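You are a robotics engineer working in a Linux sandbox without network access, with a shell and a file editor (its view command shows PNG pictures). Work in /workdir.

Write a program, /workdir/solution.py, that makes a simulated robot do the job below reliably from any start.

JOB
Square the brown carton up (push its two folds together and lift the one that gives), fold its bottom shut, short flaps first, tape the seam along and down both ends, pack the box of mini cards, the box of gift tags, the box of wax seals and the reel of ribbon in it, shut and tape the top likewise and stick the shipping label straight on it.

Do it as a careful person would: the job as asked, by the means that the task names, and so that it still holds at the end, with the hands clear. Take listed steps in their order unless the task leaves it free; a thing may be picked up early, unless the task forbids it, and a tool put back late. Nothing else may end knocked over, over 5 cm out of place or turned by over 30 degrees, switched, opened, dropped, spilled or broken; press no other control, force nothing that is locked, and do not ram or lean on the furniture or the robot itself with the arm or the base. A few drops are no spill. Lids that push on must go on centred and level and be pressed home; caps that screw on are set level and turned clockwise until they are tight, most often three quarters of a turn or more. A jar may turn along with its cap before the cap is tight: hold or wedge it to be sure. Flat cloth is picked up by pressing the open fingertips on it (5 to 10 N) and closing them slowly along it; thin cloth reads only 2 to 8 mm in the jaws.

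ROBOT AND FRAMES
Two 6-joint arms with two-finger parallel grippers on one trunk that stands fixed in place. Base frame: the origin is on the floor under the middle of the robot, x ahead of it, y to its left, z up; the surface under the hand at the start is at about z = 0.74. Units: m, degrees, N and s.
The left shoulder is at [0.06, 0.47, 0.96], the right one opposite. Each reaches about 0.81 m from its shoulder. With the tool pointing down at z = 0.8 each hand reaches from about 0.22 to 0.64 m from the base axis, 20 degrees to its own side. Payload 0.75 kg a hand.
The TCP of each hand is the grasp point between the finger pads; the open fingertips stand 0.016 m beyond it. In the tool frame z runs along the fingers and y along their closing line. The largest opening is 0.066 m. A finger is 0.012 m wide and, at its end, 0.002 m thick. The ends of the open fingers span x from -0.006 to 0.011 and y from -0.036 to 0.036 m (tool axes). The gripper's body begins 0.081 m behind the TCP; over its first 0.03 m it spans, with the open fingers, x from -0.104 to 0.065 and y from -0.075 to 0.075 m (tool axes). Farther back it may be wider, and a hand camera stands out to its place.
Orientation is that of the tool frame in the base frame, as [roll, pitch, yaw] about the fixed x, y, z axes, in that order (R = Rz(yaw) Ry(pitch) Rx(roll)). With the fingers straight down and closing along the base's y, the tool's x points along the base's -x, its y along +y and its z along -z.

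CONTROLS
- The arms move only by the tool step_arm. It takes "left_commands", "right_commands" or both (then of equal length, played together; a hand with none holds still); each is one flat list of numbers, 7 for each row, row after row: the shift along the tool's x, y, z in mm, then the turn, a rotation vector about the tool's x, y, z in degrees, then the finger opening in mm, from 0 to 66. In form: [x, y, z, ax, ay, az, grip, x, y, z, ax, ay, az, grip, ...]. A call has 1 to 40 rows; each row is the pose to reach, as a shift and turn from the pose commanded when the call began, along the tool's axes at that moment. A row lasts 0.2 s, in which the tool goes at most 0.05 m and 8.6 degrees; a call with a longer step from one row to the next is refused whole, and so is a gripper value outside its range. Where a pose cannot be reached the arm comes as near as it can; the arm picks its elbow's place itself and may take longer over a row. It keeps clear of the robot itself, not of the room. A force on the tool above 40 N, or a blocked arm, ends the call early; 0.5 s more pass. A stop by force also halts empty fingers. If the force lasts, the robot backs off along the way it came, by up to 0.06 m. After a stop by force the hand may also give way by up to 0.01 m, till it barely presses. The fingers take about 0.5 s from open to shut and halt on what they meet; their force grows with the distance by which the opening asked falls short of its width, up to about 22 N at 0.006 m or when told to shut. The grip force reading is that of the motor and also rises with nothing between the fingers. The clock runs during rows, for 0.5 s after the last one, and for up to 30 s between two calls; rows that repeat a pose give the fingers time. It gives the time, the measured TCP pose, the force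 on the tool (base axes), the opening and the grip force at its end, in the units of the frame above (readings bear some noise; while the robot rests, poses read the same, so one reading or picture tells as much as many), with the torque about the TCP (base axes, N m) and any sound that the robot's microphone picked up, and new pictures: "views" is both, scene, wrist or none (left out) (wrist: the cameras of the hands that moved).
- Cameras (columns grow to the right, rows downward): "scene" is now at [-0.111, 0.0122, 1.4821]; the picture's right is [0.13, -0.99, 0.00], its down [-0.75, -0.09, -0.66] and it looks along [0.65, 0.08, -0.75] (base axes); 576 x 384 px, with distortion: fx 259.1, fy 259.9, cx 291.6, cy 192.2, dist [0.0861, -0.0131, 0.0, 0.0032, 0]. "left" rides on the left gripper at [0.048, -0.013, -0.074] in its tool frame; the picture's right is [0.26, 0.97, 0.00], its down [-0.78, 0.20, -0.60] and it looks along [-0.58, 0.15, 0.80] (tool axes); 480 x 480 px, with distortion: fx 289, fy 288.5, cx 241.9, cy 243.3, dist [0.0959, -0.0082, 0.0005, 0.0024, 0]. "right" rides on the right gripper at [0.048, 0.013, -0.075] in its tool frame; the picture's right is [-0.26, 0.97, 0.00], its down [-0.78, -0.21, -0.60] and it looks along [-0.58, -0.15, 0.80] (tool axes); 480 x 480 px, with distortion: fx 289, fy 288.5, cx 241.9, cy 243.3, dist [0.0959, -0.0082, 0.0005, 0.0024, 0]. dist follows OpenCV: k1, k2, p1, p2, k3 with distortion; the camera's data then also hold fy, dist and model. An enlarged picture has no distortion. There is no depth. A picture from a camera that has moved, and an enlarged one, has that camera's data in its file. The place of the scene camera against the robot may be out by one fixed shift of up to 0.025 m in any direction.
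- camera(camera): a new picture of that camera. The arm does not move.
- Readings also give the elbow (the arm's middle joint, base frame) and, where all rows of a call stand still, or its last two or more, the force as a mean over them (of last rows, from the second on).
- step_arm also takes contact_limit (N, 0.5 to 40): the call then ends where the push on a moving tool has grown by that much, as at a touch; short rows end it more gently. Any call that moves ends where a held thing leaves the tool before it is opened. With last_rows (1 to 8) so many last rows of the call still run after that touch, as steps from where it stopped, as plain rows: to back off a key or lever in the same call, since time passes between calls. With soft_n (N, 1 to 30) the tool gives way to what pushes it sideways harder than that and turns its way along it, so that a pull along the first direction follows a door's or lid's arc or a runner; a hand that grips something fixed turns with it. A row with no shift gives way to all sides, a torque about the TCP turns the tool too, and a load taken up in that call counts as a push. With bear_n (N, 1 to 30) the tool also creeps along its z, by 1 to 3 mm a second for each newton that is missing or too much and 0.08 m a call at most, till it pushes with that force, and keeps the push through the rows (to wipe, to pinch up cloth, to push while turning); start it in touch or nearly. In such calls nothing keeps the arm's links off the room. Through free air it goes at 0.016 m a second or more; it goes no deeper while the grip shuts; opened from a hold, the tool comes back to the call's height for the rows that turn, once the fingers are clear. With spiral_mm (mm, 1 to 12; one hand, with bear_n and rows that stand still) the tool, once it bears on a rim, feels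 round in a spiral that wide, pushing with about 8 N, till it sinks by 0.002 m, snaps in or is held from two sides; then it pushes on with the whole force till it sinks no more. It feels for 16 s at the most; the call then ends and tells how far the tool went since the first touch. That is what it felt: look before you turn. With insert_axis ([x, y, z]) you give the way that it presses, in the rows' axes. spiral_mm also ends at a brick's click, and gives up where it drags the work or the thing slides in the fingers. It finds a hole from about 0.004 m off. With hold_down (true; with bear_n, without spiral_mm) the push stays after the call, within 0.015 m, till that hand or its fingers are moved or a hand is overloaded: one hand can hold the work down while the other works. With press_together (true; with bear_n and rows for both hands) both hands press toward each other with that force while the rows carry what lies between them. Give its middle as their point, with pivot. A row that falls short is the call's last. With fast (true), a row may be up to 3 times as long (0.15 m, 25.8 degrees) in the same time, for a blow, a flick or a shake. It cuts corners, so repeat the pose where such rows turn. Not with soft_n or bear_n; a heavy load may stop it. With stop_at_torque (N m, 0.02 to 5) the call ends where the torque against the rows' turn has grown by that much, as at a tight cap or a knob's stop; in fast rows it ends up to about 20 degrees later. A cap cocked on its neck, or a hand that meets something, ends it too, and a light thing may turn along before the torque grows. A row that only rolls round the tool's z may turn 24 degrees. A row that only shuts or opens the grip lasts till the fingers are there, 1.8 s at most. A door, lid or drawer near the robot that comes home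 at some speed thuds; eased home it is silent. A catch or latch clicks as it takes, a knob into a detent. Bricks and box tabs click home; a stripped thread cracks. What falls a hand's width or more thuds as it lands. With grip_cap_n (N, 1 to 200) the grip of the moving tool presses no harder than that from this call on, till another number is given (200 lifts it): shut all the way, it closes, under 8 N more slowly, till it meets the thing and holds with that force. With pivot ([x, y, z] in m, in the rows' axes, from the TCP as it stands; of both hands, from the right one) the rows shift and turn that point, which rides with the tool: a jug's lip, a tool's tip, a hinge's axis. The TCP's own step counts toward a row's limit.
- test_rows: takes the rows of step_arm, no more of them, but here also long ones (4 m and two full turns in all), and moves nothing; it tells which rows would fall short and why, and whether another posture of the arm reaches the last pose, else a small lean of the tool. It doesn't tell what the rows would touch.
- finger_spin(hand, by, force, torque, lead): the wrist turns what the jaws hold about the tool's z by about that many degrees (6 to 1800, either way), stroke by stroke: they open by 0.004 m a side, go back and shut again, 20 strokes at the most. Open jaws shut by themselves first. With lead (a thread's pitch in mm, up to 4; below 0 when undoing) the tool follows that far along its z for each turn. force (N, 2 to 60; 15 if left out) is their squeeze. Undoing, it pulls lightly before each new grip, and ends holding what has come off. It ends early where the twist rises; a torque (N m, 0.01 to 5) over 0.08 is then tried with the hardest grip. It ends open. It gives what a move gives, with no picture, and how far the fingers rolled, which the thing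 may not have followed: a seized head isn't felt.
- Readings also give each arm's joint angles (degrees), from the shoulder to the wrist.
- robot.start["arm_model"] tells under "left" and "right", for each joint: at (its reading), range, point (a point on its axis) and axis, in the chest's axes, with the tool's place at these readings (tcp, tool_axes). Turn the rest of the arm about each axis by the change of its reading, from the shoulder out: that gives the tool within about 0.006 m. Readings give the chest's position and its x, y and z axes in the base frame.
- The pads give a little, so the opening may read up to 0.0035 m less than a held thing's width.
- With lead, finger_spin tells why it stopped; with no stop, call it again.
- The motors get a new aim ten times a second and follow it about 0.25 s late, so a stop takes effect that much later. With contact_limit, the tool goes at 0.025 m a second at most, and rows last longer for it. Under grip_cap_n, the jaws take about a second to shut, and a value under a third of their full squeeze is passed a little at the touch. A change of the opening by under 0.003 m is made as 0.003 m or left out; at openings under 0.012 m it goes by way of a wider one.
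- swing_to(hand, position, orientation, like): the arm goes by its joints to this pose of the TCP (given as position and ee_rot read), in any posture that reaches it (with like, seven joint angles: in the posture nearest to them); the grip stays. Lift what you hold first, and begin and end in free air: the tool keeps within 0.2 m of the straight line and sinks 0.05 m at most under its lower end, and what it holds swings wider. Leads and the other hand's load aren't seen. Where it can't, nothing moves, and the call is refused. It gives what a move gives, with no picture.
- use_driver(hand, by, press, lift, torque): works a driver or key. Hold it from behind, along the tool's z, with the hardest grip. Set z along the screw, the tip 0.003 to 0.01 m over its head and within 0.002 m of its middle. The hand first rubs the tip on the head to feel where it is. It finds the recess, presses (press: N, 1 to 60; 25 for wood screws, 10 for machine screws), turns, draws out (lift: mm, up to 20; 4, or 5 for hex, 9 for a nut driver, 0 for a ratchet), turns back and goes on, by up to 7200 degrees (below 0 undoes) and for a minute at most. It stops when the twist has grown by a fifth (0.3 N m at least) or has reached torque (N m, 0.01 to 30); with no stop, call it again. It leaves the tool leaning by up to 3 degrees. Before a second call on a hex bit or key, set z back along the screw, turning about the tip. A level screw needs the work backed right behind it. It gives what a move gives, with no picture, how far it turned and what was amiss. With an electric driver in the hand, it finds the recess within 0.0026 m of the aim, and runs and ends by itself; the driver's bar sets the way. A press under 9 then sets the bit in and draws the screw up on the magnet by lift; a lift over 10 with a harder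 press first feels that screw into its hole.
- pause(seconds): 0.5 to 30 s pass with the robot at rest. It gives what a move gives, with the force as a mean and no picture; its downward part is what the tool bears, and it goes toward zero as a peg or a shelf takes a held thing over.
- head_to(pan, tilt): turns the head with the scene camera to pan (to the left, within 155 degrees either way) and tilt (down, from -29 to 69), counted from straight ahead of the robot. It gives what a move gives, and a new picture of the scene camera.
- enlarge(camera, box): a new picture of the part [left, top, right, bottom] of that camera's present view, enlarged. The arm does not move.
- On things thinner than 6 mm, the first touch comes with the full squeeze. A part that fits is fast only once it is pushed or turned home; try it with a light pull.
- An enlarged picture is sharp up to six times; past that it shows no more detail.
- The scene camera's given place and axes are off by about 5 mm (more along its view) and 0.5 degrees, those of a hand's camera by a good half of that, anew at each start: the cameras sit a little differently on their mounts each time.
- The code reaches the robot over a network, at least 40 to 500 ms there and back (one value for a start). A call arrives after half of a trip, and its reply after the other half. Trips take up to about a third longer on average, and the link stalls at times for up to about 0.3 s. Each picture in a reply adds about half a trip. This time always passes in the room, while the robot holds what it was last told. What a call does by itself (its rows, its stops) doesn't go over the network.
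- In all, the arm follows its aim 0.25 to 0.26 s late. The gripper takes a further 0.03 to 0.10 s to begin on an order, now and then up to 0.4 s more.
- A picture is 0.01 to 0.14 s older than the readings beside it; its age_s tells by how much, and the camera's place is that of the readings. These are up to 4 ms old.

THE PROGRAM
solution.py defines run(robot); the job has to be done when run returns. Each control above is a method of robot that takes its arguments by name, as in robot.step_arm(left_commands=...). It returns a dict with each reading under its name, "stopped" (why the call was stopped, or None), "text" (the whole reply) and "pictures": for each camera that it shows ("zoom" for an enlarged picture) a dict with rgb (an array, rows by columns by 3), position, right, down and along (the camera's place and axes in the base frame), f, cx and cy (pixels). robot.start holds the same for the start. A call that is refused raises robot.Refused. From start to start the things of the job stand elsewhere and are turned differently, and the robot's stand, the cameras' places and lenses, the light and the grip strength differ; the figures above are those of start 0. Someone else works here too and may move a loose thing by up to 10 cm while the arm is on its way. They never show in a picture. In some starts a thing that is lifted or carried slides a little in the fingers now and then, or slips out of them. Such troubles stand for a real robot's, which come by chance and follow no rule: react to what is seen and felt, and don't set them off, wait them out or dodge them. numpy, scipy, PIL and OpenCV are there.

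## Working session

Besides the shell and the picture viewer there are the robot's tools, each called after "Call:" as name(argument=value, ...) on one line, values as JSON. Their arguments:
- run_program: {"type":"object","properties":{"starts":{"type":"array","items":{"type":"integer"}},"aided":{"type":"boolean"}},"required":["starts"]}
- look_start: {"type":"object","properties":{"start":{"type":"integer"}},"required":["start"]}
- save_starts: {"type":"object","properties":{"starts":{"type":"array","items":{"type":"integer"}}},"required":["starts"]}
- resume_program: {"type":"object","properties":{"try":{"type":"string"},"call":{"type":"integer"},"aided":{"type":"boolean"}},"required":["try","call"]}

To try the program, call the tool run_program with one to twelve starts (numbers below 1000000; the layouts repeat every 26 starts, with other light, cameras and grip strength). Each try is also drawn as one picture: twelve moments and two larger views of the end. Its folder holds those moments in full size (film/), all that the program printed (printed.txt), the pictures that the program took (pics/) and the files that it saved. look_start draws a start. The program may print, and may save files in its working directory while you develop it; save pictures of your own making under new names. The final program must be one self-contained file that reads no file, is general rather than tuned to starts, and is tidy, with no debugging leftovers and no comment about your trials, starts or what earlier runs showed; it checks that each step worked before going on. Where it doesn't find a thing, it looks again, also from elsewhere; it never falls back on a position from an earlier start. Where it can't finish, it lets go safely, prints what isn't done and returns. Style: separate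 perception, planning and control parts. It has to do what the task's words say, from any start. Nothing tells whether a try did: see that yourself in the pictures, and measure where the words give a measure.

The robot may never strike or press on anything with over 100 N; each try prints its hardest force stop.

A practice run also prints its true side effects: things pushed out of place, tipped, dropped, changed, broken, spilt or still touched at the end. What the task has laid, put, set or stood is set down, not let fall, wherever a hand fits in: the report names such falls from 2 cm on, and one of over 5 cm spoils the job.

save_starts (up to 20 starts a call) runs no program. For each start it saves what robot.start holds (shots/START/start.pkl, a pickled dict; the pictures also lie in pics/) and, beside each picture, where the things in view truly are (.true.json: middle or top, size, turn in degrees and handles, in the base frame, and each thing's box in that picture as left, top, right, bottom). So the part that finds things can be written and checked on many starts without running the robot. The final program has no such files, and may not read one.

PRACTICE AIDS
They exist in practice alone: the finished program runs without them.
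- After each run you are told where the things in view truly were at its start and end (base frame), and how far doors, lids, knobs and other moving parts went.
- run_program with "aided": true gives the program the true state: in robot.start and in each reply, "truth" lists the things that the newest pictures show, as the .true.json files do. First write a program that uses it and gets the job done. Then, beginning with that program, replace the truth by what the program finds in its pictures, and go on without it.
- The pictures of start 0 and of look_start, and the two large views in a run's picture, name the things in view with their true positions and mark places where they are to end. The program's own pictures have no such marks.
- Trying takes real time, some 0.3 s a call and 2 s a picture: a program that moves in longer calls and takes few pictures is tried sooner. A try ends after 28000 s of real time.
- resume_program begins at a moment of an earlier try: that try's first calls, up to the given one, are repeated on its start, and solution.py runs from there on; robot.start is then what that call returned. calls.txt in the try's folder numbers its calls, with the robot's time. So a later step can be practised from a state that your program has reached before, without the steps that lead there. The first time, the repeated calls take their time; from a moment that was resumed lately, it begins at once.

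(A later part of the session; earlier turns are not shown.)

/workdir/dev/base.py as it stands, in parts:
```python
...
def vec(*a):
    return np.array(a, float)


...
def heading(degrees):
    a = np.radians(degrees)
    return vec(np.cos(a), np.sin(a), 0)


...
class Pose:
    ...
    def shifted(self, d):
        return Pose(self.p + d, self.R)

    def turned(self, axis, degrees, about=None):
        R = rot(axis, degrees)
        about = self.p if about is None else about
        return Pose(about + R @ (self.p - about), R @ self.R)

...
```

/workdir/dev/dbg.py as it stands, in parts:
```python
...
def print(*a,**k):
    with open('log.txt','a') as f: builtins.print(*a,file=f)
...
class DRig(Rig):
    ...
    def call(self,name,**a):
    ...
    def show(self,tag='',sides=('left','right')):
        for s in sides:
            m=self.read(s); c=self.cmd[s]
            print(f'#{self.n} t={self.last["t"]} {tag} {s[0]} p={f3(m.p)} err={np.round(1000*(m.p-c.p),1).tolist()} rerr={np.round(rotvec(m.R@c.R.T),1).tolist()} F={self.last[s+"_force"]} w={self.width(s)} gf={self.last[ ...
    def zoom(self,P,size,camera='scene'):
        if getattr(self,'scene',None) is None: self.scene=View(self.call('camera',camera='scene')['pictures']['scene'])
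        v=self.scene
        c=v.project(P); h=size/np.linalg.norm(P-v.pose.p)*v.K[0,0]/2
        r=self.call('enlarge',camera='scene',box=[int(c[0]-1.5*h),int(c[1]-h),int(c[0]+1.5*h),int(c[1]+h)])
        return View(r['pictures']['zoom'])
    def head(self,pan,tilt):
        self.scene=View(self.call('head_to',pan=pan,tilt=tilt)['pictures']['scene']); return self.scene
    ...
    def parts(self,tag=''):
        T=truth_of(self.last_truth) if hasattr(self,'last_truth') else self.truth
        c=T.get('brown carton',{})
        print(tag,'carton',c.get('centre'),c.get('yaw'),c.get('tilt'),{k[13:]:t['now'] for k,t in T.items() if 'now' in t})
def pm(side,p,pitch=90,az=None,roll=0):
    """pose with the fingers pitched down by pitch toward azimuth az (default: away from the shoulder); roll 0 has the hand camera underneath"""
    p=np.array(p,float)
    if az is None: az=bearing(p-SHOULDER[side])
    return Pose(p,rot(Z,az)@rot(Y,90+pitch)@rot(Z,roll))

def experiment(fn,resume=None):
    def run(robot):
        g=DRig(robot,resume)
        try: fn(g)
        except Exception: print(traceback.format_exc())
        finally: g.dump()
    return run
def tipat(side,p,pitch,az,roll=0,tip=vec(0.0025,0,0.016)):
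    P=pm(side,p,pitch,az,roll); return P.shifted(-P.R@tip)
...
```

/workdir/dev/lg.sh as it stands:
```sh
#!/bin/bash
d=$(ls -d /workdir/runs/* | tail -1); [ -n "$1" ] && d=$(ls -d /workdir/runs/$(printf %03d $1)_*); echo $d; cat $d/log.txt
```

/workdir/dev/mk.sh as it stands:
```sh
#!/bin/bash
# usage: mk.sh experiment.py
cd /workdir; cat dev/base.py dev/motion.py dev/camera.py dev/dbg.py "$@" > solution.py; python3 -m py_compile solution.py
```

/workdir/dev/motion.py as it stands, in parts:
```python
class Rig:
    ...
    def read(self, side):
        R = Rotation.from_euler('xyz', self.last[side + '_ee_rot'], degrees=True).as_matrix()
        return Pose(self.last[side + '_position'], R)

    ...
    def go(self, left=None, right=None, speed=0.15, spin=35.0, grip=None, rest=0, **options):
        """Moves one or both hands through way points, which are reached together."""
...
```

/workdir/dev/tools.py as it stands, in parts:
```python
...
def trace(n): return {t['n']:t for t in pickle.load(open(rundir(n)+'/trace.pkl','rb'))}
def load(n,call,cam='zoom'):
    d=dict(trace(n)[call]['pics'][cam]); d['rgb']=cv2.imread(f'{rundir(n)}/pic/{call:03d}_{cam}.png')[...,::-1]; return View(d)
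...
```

View /workdir/out/m.png

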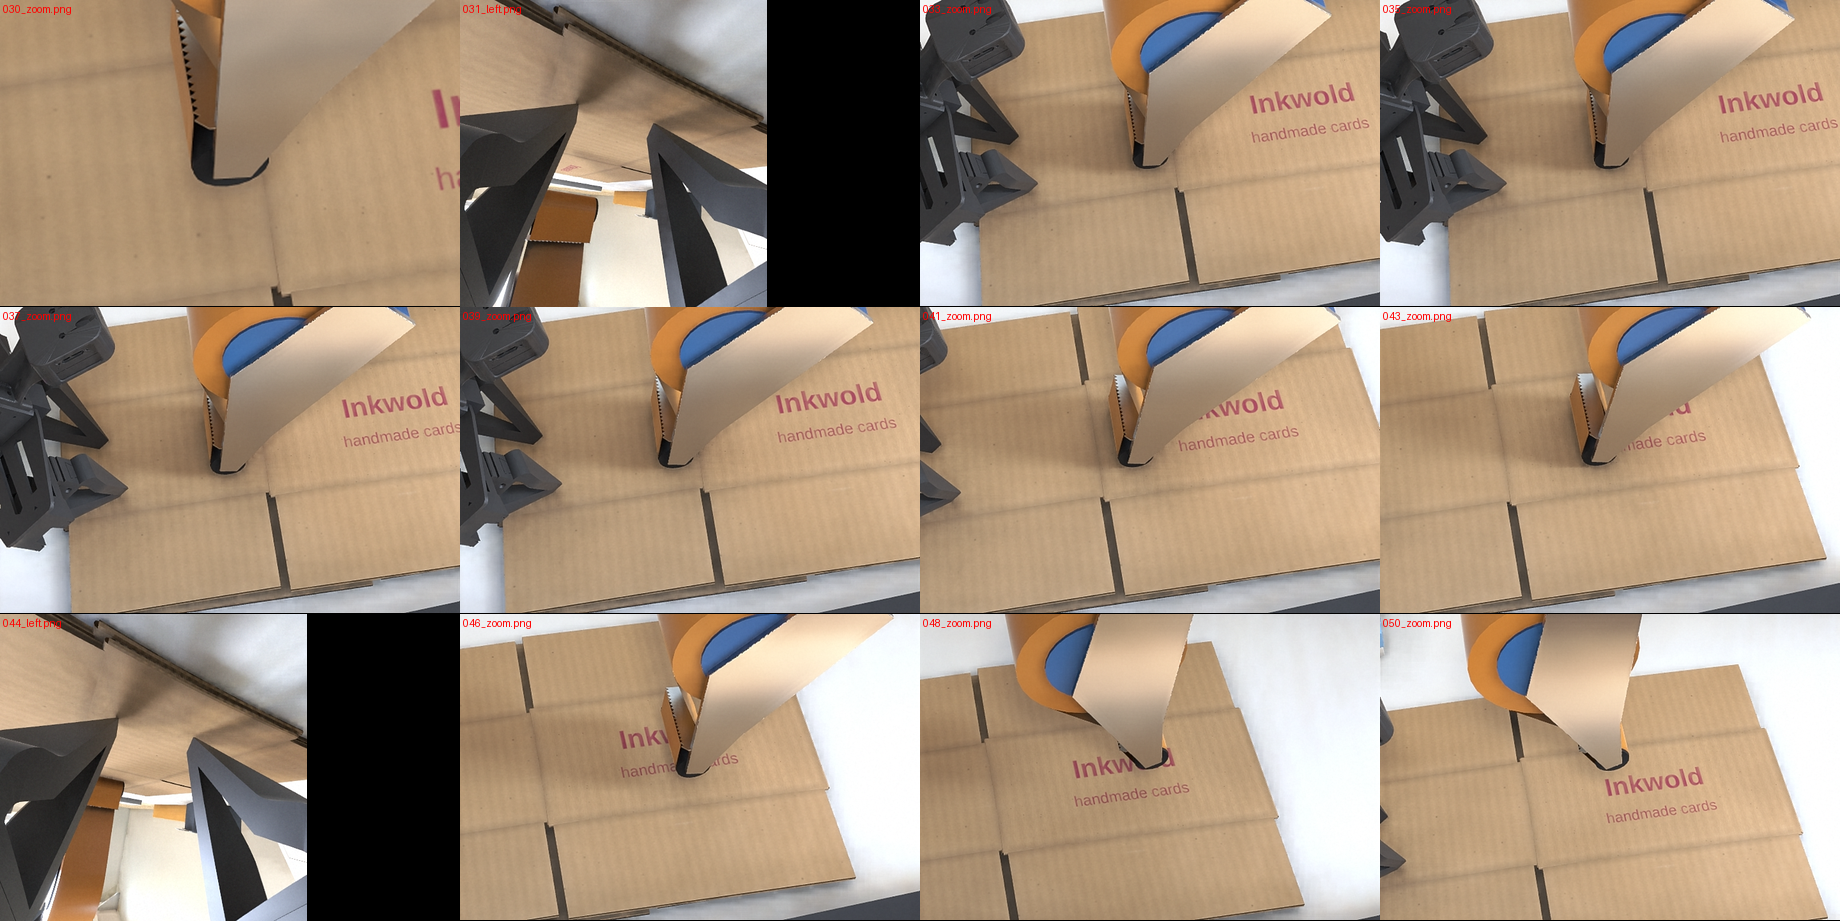

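```bash
cd /workdir; cat > exp/e8.py <<'E'
def main(g):
    c=g.truth['brown carton']; yaw=c['yaw']; ex=heading(yaw); C=vec(*c['centre'][:2],0.74); ez=heading(yaw+90)
    Lf=C-0.1*ex; H=C+0.1*ex; Rf=C+0.24*ex
    g.head(0,48)
    lp=lambda d,z: tipat('left',Lf-d*ex+z*Z,60,yaw)
    rp=lambda p,pitch=65: tipat('right',p,pitch,yaw+180)
    def look(tag): g.zoom(C+0.05*Z,0.33); g.parts(tag)
    g.go(left=[lp(0.025,0.12),lp(0.025,0.03),lp(0.025,0.0)],right=[rp(Rf+0.025*ex+z*Z) for z in (0.12,0.03,0.002)],grip=50)
    g.go(left=lp(-0.005,0.003),right=rp(Rf-0.008*ex+0.004*Z),speed=0.04)
    arc=lambda a,r=0.13,pitch=65: rp(H+r*(np.cos(np.radians(a))*ex+np.sin(np.radians(a))*Z)+0.004*Z,pitch)
    g.go(right=[arc(a) for a in (10,20,30,40,50)]+[arc(60,0.125),arc(70,0.12)],speed=0.08); look('70')
    c=g.truth['brown carton']; yaw=c['yaw']; ex=heading(yaw); C=vec(*c['centre'][:2],0.74); H=C+0.1*ex; Lf=C-0.1*ex
    g.go(left=lp(0.0,0.0).shifted(0*Z).turned(ez,0),speed=0.05)
    g.go(left=tipat('left',Lf-0.002*ex+0.0*Z,35,yaw),speed=0.05)
    g.go(right=[arc(a,0.118) for a in (80,90,100,110,120)],speed=0.08); look('120'); g.show('120')
    g.go(right=[arc(a,0.118) for a in (110,100,90,80,70,60)],speed=0.08); look('rel')
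    g.go(right=[arc(a,0.118) for a in (70,80,90,100,110,120)]+[arc(130,0.122),arc(140,0.125)],speed=0.08); look('140'); g.show('140')
    g.go(right=[arc(130,0.122)]+[arc(a,0.118) for a in (120,110,100,90,80,70,60)],speed=0.08); look('rel')
    g.call('pause',seconds=5); look('5s')
run=experiment(main)
E
dev/mk.sh exp/e8.py; python3 - <<'E'
import json
for s in (9,12,16,8):
    T={}
    for c in ('scene','left','right'):
        for t in json.load(open(f'/workdir/shots/{s}/pics/000_{c}.true.json'))['things']: T[t['name']]=t
    print(s,T.get('brown carton'))
E
```

```text
9 {'name': 'brown carton', 'centre': [0.472, 0.007, 0.741], 'size': [0.2, 0.1, 0.003], 'yaw': -80.0, 'tilt': 0, 'foot_top_z': [0.74, 0.743], 'box': [270, 124, 379, 171]}
12 {'name': 'brown carton', 'centre': [0.488, 0.01, 0.741], 'size': [0.2, 0.1, 0.003], 'yaw': -106.0, 'tilt': 0, 'foot_top_z': [0.74, 0.743]}
16 {'name': 'brown carton', 'centre': [0.44, 0.0, 0.741], 'size': [0.2, 0.1, 0.003], 'yaw': -90.0, 'tilt': 0, 'foot_top_z': [0.74, 0.743], 'box': [275, 103, 415, 149]}
8 {'name': 'brown carton', 'centre': [0.44, -0.05, 0.741], 'size': [0.2, 0.1, 0.003], 'yaw': -90.0, 'tilt': 0, 'foot_top_z': [0.74, 0.743]}
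```

Call:
run_program(starts=[16], aided=true)

```text
start 16: the program ran to its end; ended at 34 s after 17 calls; force stops 0; side effects: none; picture: runs/011_start16/film.png
truly, at the start (base frame, m): brown carton middle [0.44, 0.0, 0.741], turned -90.0 degrees; box of mini cards middle [0.299, 0.243, 0.757], turned -88.0 degrees; brown carton inside top [0.395, 0.0, 0.813], turned -90.0 degrees; box of gift tags middle [0.345, 0.384, 0.754], turned -103.0 degrees; box of wax seals middle [0.606, 0.231, 0.755], turned -131.0 degrees; reel of ribbon middle [0.492, 0.278, 0.754], turned -41.0 degrees; shipping label middle [0.648, -0.27, 0.815], turned -90.0 degrees; brown carton back bottom flap middle [0.355, -0.14, 0.75], turned to 0.0 degrees (shut 90.0, open 0.0); brown carton front bottom flap middle [0.355, 0.0, 0.741], turned to 0.0 degrees (shut 90.0, open 0.0); brown carton back wall middle [0.44, -0.14, 0.75], turned to 178.0 degrees (shut 90.0, open 0.0); brown carton left bottom flap middle [0.358, 0.03, 0.747], turned to 0.0 degrees (shut 90.0, open 0.0); brown carton left wall middle [0.44, 0.03, 0.747], turned to 2.0 degrees (shut 90.0, open 0.0); brown carton back top flap middle [0.525, -0.14, 0.75], turned to 0.0 degrees (shut 90.0, open 0.0); brown carton front top flap middle [0.525, 0.0, 0.741], turned to 0.0 degrees (shut 90.0, open 0.0); brown carton left top flap middle [0.522, 0.03, 0.747], turned to 0.0 degrees (shut 90.0, open 0.0); blue tape gun middle [0.474, -0.416, 0.769], turned 10.0 degrees
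truly, at the end (base frame, m): brown carton middle [0.441, -0.009, 0.741], turned -91.0 degrees; box of mini cards middle [0.299, 0.243, 0.757], turned -88.0 degrees; brown carton inside top [0.396, -0.008, 0.813], turned -91.0 degrees; box of gift tags middle [0.345, 0.384, 0.754], turned -103.0 degrees; box of wax seals middle [0.606, 0.231, 0.755], turned -131.0 degrees; reel of ribbon middle [0.492, 0.278, 0.754], turned -41.0 degrees; shipping label middle [0.648, -0.27, 0.815], turned -90.0 degrees; brown carton left wall middle [0.441, 0.021, 0.747], turned to 2.0 degrees (shut 90.0, open 0.0); brown carton back wall middle [0.439, -0.149, 0.75], turned to 178.0 degrees (shut 90.0, open 0.0); brown carton left bottom flap middle [0.359, 0.022, 0.747], turned to 0.0 degrees (shut 90.0, open 0.0); brown carton left top flap middle [0.523, 0.02, 0.747], turned to 0.0 degrees (shut 90.0, open 0.0); brown carton back top flap middle [0.525, -0.15, 0.75], turned to 0.0 degrees (shut 90.0, open 0.0); brown carton back bottom flap middle [0.354, -0.148, 0.75], turned to 0.0 degrees (shut 90.0, open 0.0); brown carton front bottom flap middle [0.356, -0.008, 0.742], turned to 0.1 degrees (shut 90.0, open 0.0); brown carton front top flap middle [0.527, -0.01, 0.742], turned to 0.0 degrees (shut 90.0, open 0.0); brown carton right bottom flap middle [0.357, -0.178, 0.744], turned to -0.0 degrees (shut 90.0, open 0.0)
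truly, parts that move: brown carton back bottom flap turns from 90 (shut) to 0 (open) degrees: 0 at the start, 0 to 0 on the way, 0 at the end; brown carton front bottom flap turns from 90 (shut) to 0 (open) degrees: 0 at the start, 0 to 0.1 on the way, 0.1 at the end; brown carton back wall turns from 90 (shut) to 0 (open) degrees: 178 at the start, 178 to 178 on the way, 178 at the end; brown carton left bottom flap turns from 90 (shut) to 0 (open) degrees: 0 at the start, 0 to 0 on the way, 0 at the end; brown carton left wall turns from 90 (shut) to 0 (open) degrees: 2 at the start, 2 to 2 on the way, 2 at the end; brown carton back top flap turns from 90 (shut) to 0 (open) degrees: 0 at the start, 0 to 0 on the way, 0 at the end; brown carton front top flap turns from 90 (shut) to 0 (open) degrees: 0 at the start, 0 to 0 on the way, 0 at the end; brown carton left top flap turns from 90 (shut) to 0 (open) degrees: 0 at the start, 0 to 0 on the way, 0 at the end
```

```bash
cd /workdir; dev/lg.sh; dev/mm.py 3 0.8 - L6
```

```text
/workdir/runs/011_start16
70 carton [0.441, -0.004, 0.741] -90.0 0 {'left wall': 2.0, 'left bottom flap': 0.0, 'left top flap': 0.0, 'back wall': 178.0, 'front bottom flap': 0.1, 'front top flap': 0.0, 'back top flap': 0.0, 'back bottom flap': 0.0, 'right bottom flap': -0.0}
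120 carton [0.441, -0.009, 0.741] -91.0 0 {'left wall': 2.0, 'left bottom flap': 0.0, 'left top flap': 0.0, 'front bottom flap': 0.1, 'front top flap': 0.0, 'back wall': 178.0, 'back top flap': 0.0, 'back bottom flap': 0.0, 'right bottom flap': -0.0}
#9 t=16.5 120 l p=[0.4446, 0.1064, 0.7579] err=[3.6, -3.3, 6.7] rerr=[-0.3, -0.6, 0.0] F=[0.6, -1.4, 4.3] w=0.05 gf=0.0 q=[28, 48, 98, 89, 46, -137]
#9 t=16.5 120 r p=[0.4411, -0.0515, 0.8659] err=[0.1, -2.0, 4.2] rerr=[0.3, 0.1, 0.0] F=[-12.3, -11.8, 1.6] w=0.05 gf=0.1 q=[41, 37, 75, 24, 53, -61]
rel carton [0.441, -0.009, 0.741] -91.0 0 {'left wall': 2.0, 'back wall': 178.0, 'left bottom flap': 0.0, 'left top flap': 0.0, 'back top flap': 0.0, 'back bottom flap': 0.0, 'front bottom flap': 0.1, 'front top flap': 0.0, 'right bottom flap': -0.0}
140 carton [0.441, -0.009, 0.741] -91.0 0 {'left wall': 2.0, 'left bottom flap': 0.0, 'left top flap': 0.0, 'front bottom flap': 0.1, 'front top flap': 0.0, 'back wall': 178.0, 'back bottom flap': 0.0, 'back top flap': 0.0, 'right bottom flap': -0.0}
#13 t=24.0 140 l p=[0.4446, 0.1064, 0.7578] err=[3.6, -3.3, 6.6] rerr=[-0.4, -0.3, 0.2] F=[-1.1, -1.3, 4.8] w=0.0499 gf=0.1 q=[28, 48, 98, 90, 47, -137]
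#13 t=24.0 140 r p=[0.4394, -0.0137, 0.8447] err=[-1.6, -1.0, 4.8] rerr=[0.2, 0.0, 0.1] F=[-13.5, -13.9, 1.9] w=0.05 gf=0.1 q=[44, 44, 67, 22, 53, -57]
rel carton [0.441, -0.009, 0.741] -91.0 0 {'left wall': 2.0, 'back wall': 178.0, 'left bottom flap': 0.0, 'left top flap': 0.0, 'back top flap': 0.0, 'back bottom flap': 0.0, 'front bottom flap': 0.1, 'front top flap': 0.0, 'right bottom flap': -0.0}
5s carton [0.441, -0.009, 0.741] -91.0 0 {'left wall': 2.0, 'back wall': 178.0, 'left bottom flap': 0.0, 'left top flap': 0.0, 'back top flap': 0.0, 'back bottom flap': 0.0, 'front bottom flap': 0.1, 'front top flap': 0.0, 'right bottom flap': -0.0}
wall 51 s, sim 34.0
/workdir/runs/011_start16 6 (1380, 614)
```

View /workdir/out/m.png

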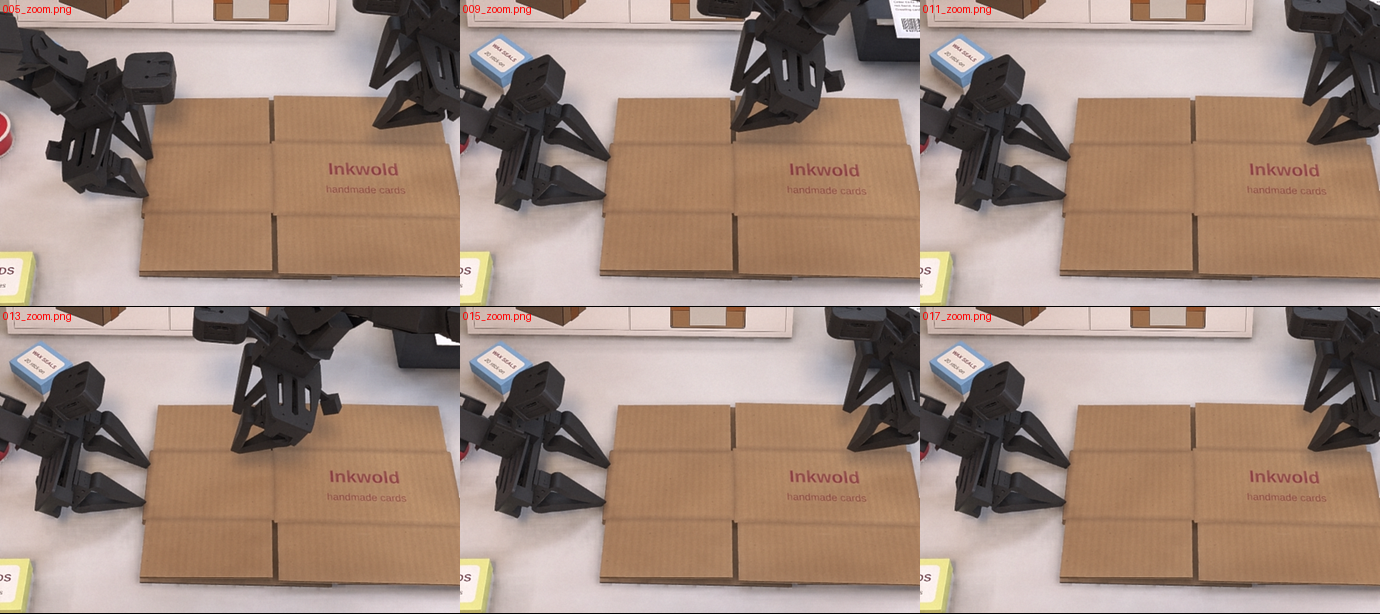

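```bash
cd /workdir
cat >> dev/dbg.py <<'E'
def press_down(g,targets,over=0.014,keep=0.003):
    """targets: side->pose at the expected surface; returns side->pose (command) that rests lightly on it"""
    g.go(**{s:P.shifted(-over*Z) for s,P in targets.items()},speed=0.05,rest=1)
    dz={s:g.read(s).p[2]-P.p[2] for s,P in targets.items()}
    g.show('press',list(targets))
    g.go(**{s:P.shifted((dz[s]-keep)*Z) for s,P in targets.items()},speed=0.05)
    return {s:dz[s]-keep for s in dz}
E
cat > exp/e8.py <<'E'
def main(g):
    c=g.truth['brown carton']; yaw=c['yaw']; ex=heading(yaw); C=vec(*c['centre'][:2],0.74); ez=heading(yaw+90)
    Lf=C-0.1*ex; H=C+0.1*ex; Rf=C+0.24*ex
    g.head(0,48)
    lp=lambda d,z: tipat('left',Lf-d*ex+z*Z,50,yaw)
    rp=lambda p,pitch=65: tipat('right',p,pitch,yaw+180)
    def look(tag): g.zoom(C+0.05*Z,0.33); g.parts(tag)
    g.go(left=[lp(0.03,0.12),lp(0.03,0.03)],right=[rp(Rf+0.03*ex+z*Z) for z in (0.12,0.03)],grip=50)
    dz=press_down(g,dict(left=lp(0.03,0),right=rp(Rf+0.03*ex))); print(dz)
    g.go(left=lp(-0.008,dz['left']),right=rp(Rf-0.012*ex+dz['right']*Z),speed=0.04); g.show('push'); look('push')
    arc=lambda a,r=0.128,pitch=65: rp(H+r*(np.cos(np.radians(a))*ex+np.sin(np.radians(a))*Z)+(dz['right']+0.002)*Z,pitch)
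    g.go(right=[arc(a) for a in (10,20,30,40,50)]+[arc(60,0.124),arc(70,0.12)],speed=0.08); look('70')
    if g.truth['brown carton left wall']['now']<30: return
    c=g.truth['brown carton']; yaw=c['yaw']; ex=heading(yaw); C=vec(*c['centre'][:2],0.74); H=C+0.1*ex; Lf=C-0.1*ex
    g.go(left=tipat('left',Lf-0.002*ex+dz['left']*Z,30,yaw),speed=0.05)
    g.go(right=[arc(a,0.118) for a in (80,90,100,110,120)],speed=0.08); look('120'); g.show('120')
    g.go(right=[arc(a,0.118) for a in (110,100,90,80,70,60)],speed=0.08); look('rel')
    g.go(right=[arc(a,0.118) for a in (70,80,90,100,110,120)]+[arc(130,0.122),arc(140,0.125)],speed=0.08); look('140'); g.show('140')
    g.go(right=[arc(130,0.122)]+[arc(a,0.118) for a in (120,110,100,90,80,70,60)],speed=0.08); look('rel')
    g.call('pause',seconds=5); look('5s')
run=experiment(main)
E
dev/mk.sh exp/e8.py
```

```text
(no output)
```

Call:
run_program(starts=[16], aided=true)

```text
start 16: the program ran to its end; ended at 33 s after 19 calls; force stops 3, the hardest at 40 N; side effects: order right is still touched; order left is still touched; picture: runs/012_start16/film.png
truly, at the start (base frame, m): brown carton middle [0.44, 0.0, 0.741], turned -90.0 degrees; box of mini cards middle [0.299, 0.243, 0.757], turned -88.0 degrees; brown carton inside top [0.395, 0.0, 0.813], turned -90.0 degrees; box of gift tags middle [0.345, 0.384, 0.754], turned -103.0 degrees; box of wax seals middle [0.606, 0.231, 0.755], turned -131.0 degrees; reel of ribbon middle [0.492, 0.278, 0.754], turned -41.0 degrees; shipping label middle [0.648, -0.27, 0.815], turned -90.0 degrees; brown carton back bottom flap middle [0.355, -0.14, 0.75], turned to 0.0 degrees (shut 90.0, open 0.0); brown carton front bottom flap middle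 [0.355, 0.0, 0.741], turned to 0.0 degrees (shut 90.0, open 0.0); brown carton back wall middle [0.44, -0.14, 0.75], turned to 178.0 degrees (shut 90.0, open 0.0); brown carton left bottom flap middle [0.358, 0.03, 0.747], turned to 0.0 degrees (shut 90.0, open 0.0); brown carton left wall middle [0.44, 0.03, 0.747], turned to 2.0 degrees (shut 90.0, open 0.0); brown carton back top flap middle [0.525, -0.14, 0.75], turned to 0.0 degrees (shut 90.0, open 0.0); brown carton front top flap middle [0.525, 0.0, 0.741], turned to 0.0 degrees (shut 90.0, open 0.0); brown carton left top flap middle [0.522, 0.03, 0.747], turned to 0.0 degrees (shut 90.0, open 0.0); blue tape gun middle [0.474, -0.416, 0.769], turned 10.0 degrees
truly, at the end (base frame, m): brown carton middle [0.474, 0.018, 0.795], turned -90.0 degrees; box of mini cards middle [0.299, 0.243, 0.757], turned -88.0 degrees; brown carton inside top [0.434, 0.054, 0.86], turned -90.0 degrees; box of gift tags middle [0.345, 0.384, 0.754], turned -103.0 degrees; box of wax seals middle [0.606, 0.231, 0.755], turned -131.0 degrees; reel of ribbon middle [0.492, 0.278, 0.754], turned -41.0 degrees; shipping label middle [0.648, -0.27, 0.815], turned -90.0 degrees; brown carton right wall middle [0.479, -0.024, 0.899], turned to 101.4 degrees (shut 90.0, open 0.0); brown carton left wall middle [0.478, 0.153, 0.8], turned to 101.4 degrees (shut 90.0, open 0.0); brown carton left bottom flap middle [0.396, 0.154, 0.805], turned to 1.4 degrees (shut 90.0, open 0.0); brown carton right top flap middle [0.561, -0.026, 0.894], turned to -0.0 degrees (shut 90.0, open 0.0); brown carton right bottom flap middle [0.397, -0.022, 0.904], turned to -0.0 degrees (shut 90.0, open 0.0); brown carton left top flap middle [0.559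, 0.151, 0.795], turned to -0.0 degrees (shut 90.0, open 0.0); brown carton front bottom flap middle [0.388, 0.02, 0.8], turned to 0.2 degrees (shut 90.0, open 0.0); brown carton front top flap middle [0.559, 0.016, 0.79], turned to 0.7 degrees (shut 90.0, open 0.0); brown carton back wall middle [0.483, 0.111, 0.904], turned to 78.6 degrees (shut 90.0, open 0.0)
truly, parts that move: brown carton back bottom flap turns from 90 (shut) to 0 (open) degrees: 0 at the start, 0 to 0 on the way, 0 at the end; brown carton front bottom flap turns from 90 (shut) to 0 (open) degrees: 0 at the start, 0 to 0.2 on the way, 0.2 at the end; brown carton back wall turns from 90 (shut) to 0 (open) degrees: 178 at the start, 54.7 to 178 on the way, 78.6 at the end; brown carton left bottom flap turns from 90 (shut) to 0 (open) degrees: 0 at the start, 0 to 1.4 on the way, 1.4 at the end; brown carton left wall turns from 90 (shut) to 0 (open) degrees: 2 at the start, 2 to 125.3 on the way, 101.4 at the end; brown carton back top flap turns from 90 (shut) to 0 (open) degrees: 0 at the start, 0 to 0 on the way, 0 at the end; brown carton front top flap turns from 90 (shut) to 0 (open) degrees: 0 at the start, 0 to 0.7 on the way, 0.7 at the end; brown carton left top flap turns from 90 (shut) to 0 (open) degrees: 0 at the start, 0 to 0 on the way, -0 at the end
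```

```bash
cd /workdir; dev/lg.sh; dev/mm.py 4 0.7 - L7
```

```text
/workdir/runs/012_start16
  #3 step_arm stopped=stopped in row 6 (left hand): the force on the tool passed its limit at 40 N (the readings are from after the stop); the commanded pose is now the measured one ['stops so far: 1, the hardest at 40 N', 'stopped in row 6 (left hand): the force on the tool passed its limit at 40 N (the readings are from after the stop); the commanded pose is now the measured one']
#3 t=7.4 press l p=[0.4413, 0.1366, 0.7592] err=[0.0, 0.0, 0.0] rerr=[0.0, 0.0, 0.0] F=[-2.3, 1.7, 0.6] w=0.05 gf=0.1 q=[28, 42, 99, 68, 39, -118]
#3 t=7.4 press r p=[0.4408, -0.2714, 0.7571] err=[0.0, 0.0, 0.0] rerr=[0.0, 0.0, 0.0] F=[-3.5, -2.7, 4.4] w=0.0505 gf=1.4 q=[16, 34, 110, 44, 37, -110]
  #4 step_arm stopped=None ['stops so far: 1, the hardest at 40 N']
{'left': np.float64(0.002336319885880014), 'right': np.float64(-0.0014574702469380947)}
  #5 step_arm stopped=None ['stops so far: 1, the hardest at 40 N']
#5 t=10.2 push l p=[0.4459, 0.1093, 0.7623] err=[5.9, 8.9, 6.1] rerr=[-0.1, -0.7, 0.4] F=[-13.6, 18.9, 12.0] w=0.0505 gf=1.4 q=[31, 43, 95, 65, 37, -111]
#5 t=10.2 push r p=[0.445, -0.2467, 0.7564] err=[5.0, -14.2, 2.3] rerr=[-0.7, -0.8, 0.1] F=[-11.5, -15.5, 6.0] w=0.0499 gf=0.1 q=[20, 35, 106, 40, 36, -102]
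push carton [0.444, 0.0, 0.741] -90.0 0 {'left wall': 2.0, 'back wall': 178.0, 'left bottom flap': 0.0, 'left top flap': 0.0, 'right bottom flap': -0.0, 'back top flap': 0.0, 'front bottom flap': 0.1, 'front top flap': 0.0, 'back bottom flap': 0.0}
  #7 step_arm stopped=None ['stops so far: 1, the hardest at 40 N']
70 carton [0.449, -0.002, 0.741] -90.0 0 {'left wall': 75.6, 'right wall': 75.6, 'left bottom flap': 0.0, 'left top flap': 0.0, 'back wall': 104.4, 'right top flap': -0.0, 'right bottom flap': -0.0, 'back top flap': 0.0, 'back bottom flap': 0.0}
  #9 step_arm stopped=None ['stops so far: 1, the hardest at 40 N']
  #10 step_arm stopped=None ['stops so far: 1, the hardest at 40 N']
120 carton [0.45, -0.014, 0.741] -91.0 0 {'left wall': 125.3, 'right wall': 125.3, 'left bottom flap': 0.0, 'left top flap': 0.0, 'right top flap': -0.0, 'back wall': 54.7, 'right bottom flap': -0.0, 'back bottom flap': 0.0, 'back top flap': 0.0}
#11 t=18.1 120 l p=[0.4529, 0.1138, 0.7571] err=[3.9, 1.2, 4.6] rerr=[0.1, -0.7, 0.1] F=[-1.9, 2.0, 4.9] w=0.05 gf=0.0 q=[25, 50, 97, 93, 51, -142]
#11 t=18.1 120 r p=[0.451, -0.0505, 0.8611] err=[2.0, -3.0, 2.8] rerr=[-0.3, -0.8, -0.3] F=[-14.3, -12.6, 2.0] w=0.05 gf=0.0 q=[41, 39, 73, 23, 53, -60]
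  #12 step_arm stopped=None ['stops so far: 1, the hardest at 40 N']
rel carton [0.45, -0.01, 0.741] -91.0 0 {'right wall': 69.8, 'left wall': 69.8, 'right top flap': -0.0, 'right bottom flap': -0.0, 'left bottom flap': -0.0, 'left top flap': -0.0, 'back wall': 110.2, 'back top flap': 0.0, 'back bottom flap': 0.0}
  #14 step_arm stopped=stopped in row 14 (right hand): the force on the tool passed its limit at 40 N (the readings are from after the stop); the commanded pose is now the measured one ['stops so far: 2, the hardest at 40 N', 'stopped in row 14 (right hand): the force on the tool passed its limit at 40 N (the readings are from after the stop); the commanded pose is now the measured one']
140 carton [0.467, 0.007, 0.786] -90.0 24 {'right wall': 103.2, 'left wall': 103.2, 'left bottom flap': 0.7, 'right top flap': -0.0, 'right bottom flap': -0.0, 'left top flap': -0.0, 'front bottom flap': 0.2, 'front top flap': 0.1, 'back wall': 76.8}
#15 t=24.9 140 l p=[0.4626, 0.125, 0.7568] err=[13.6, 12.4, 4.3] rerr=[-0.1, -0.0, 2.1] F=[-0.3, 3.6, 0.8] w=0.05 gf=0.1 q=[24, 50, 97, 93, 52, -141]
#15 t=24.9 140 r p=[0.4694, -0.0789, 0.8617] err=[0.0, 0.0, 0.0] rerr=[0.0, 0.0, 0.0] F=[14.0, 9.0, -2.0] w=0.05 gf=0.1 q=[38, 38, 74, 21, 54, -63]
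  #16 step_arm stopped=stopped in row 5 (right hand): the force on the tool passed its limit at 40 N (the readings are from after the stop); the commanded pose is now the measured one ['stops so far: 3, the hardest at 40 N', 'stopped in row 5 (right hand): the force on the tool passed its limit at 40 N (the readings are from after the stop); the commanded pose is now the measured one']
rel carton [0.473, 0.019, 0.796] -89.0 29 {'right wall': 101.8, 'left wall': 101.8, 'right top flap': -0.0, 'left bottom flap': 1.4, 'right bottom flap': -0.0, 'left top flap': -0.0, 'front bottom flap': 0.2, 'front top flap': 0.7, 'back wall': 78.2}
  #18 pause stopped=None ['stops so far: 3, the hardest at 40 N']
5s carton [0.474, 0.018, 0.795] -90.0 29 {'right wall': 101.4, 'left wall': 101.4, 'left bottom flap': 1.4, 'right top flap': -0.0, 'right bottom flap': -0.0, 'left top flap': -0.0, 'front bottom flap': 0.2, 'front top flap': 0.7, 'back wall': 78.6}
wall 67 s, sim 32.7
/workdir/runs/012_start16 7 (1612, 536)
```

View /workdir/out/m.png

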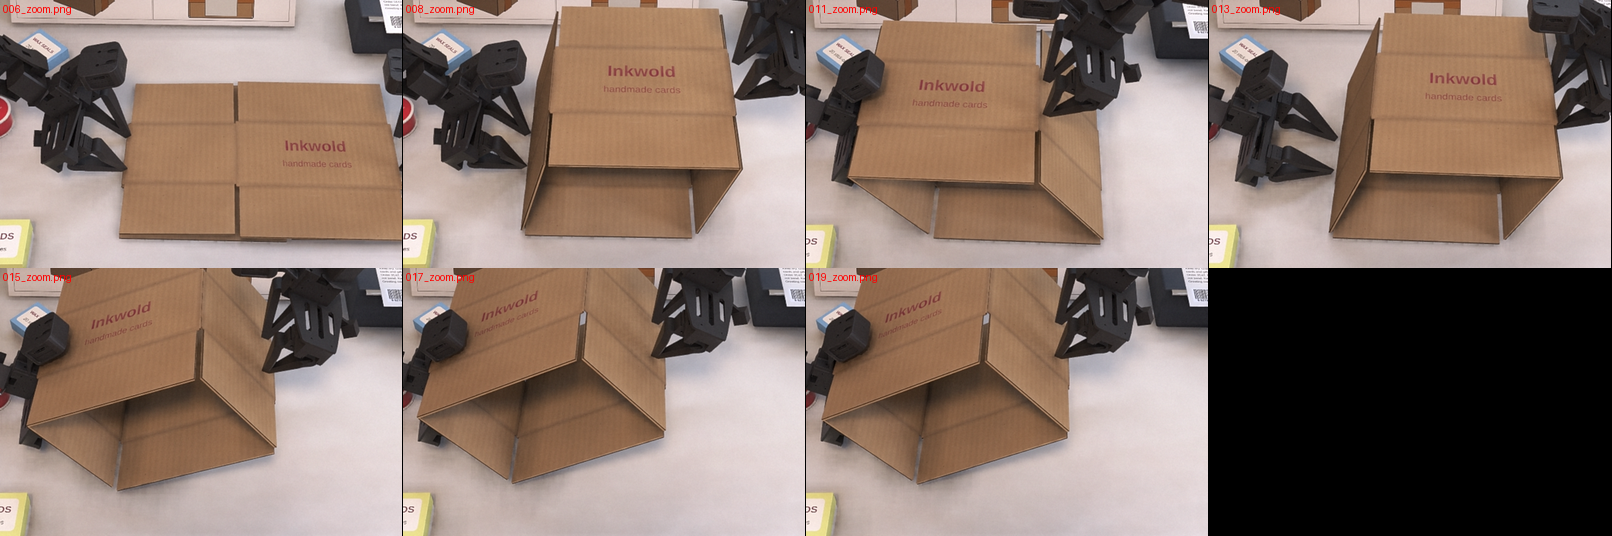

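```bash
cd /workdir && ls && ls dev exp runs && wc -l dev/*.py exp/*.py
```

```text
__pycache__
dev
exp
out
pics
runs
shots
solution.py
start0
dev:
base.py
camera.py
dbg.py
lg.sh
mk.sh
mm.py
montage.py
motion.py
tools.py

exp:
e1.py
e2.py
e3.py
e4.py
e5.py
e6.py
e7.py
e8.py

runs:
003_start0
004_start0
005_start5
006_start5
007_start5
008_start5
009_start5
010_start5
011_start16
012_start16
  112 dev/base.py
   33 dev/camera.py
   94 dev/dbg.py
   23 dev/mm.py
   15 dev/montage.py
   82 dev/motion.py
   24 dev/tools.py
   28 exp/e1.py
   23 exp/e2.py
   16 exp/e3.py
   17 exp/e4.py
   21 exp/e5.py
   20 exp/e6.py
   19 exp/e7.py
   21 exp/e8.py
  548 total
```

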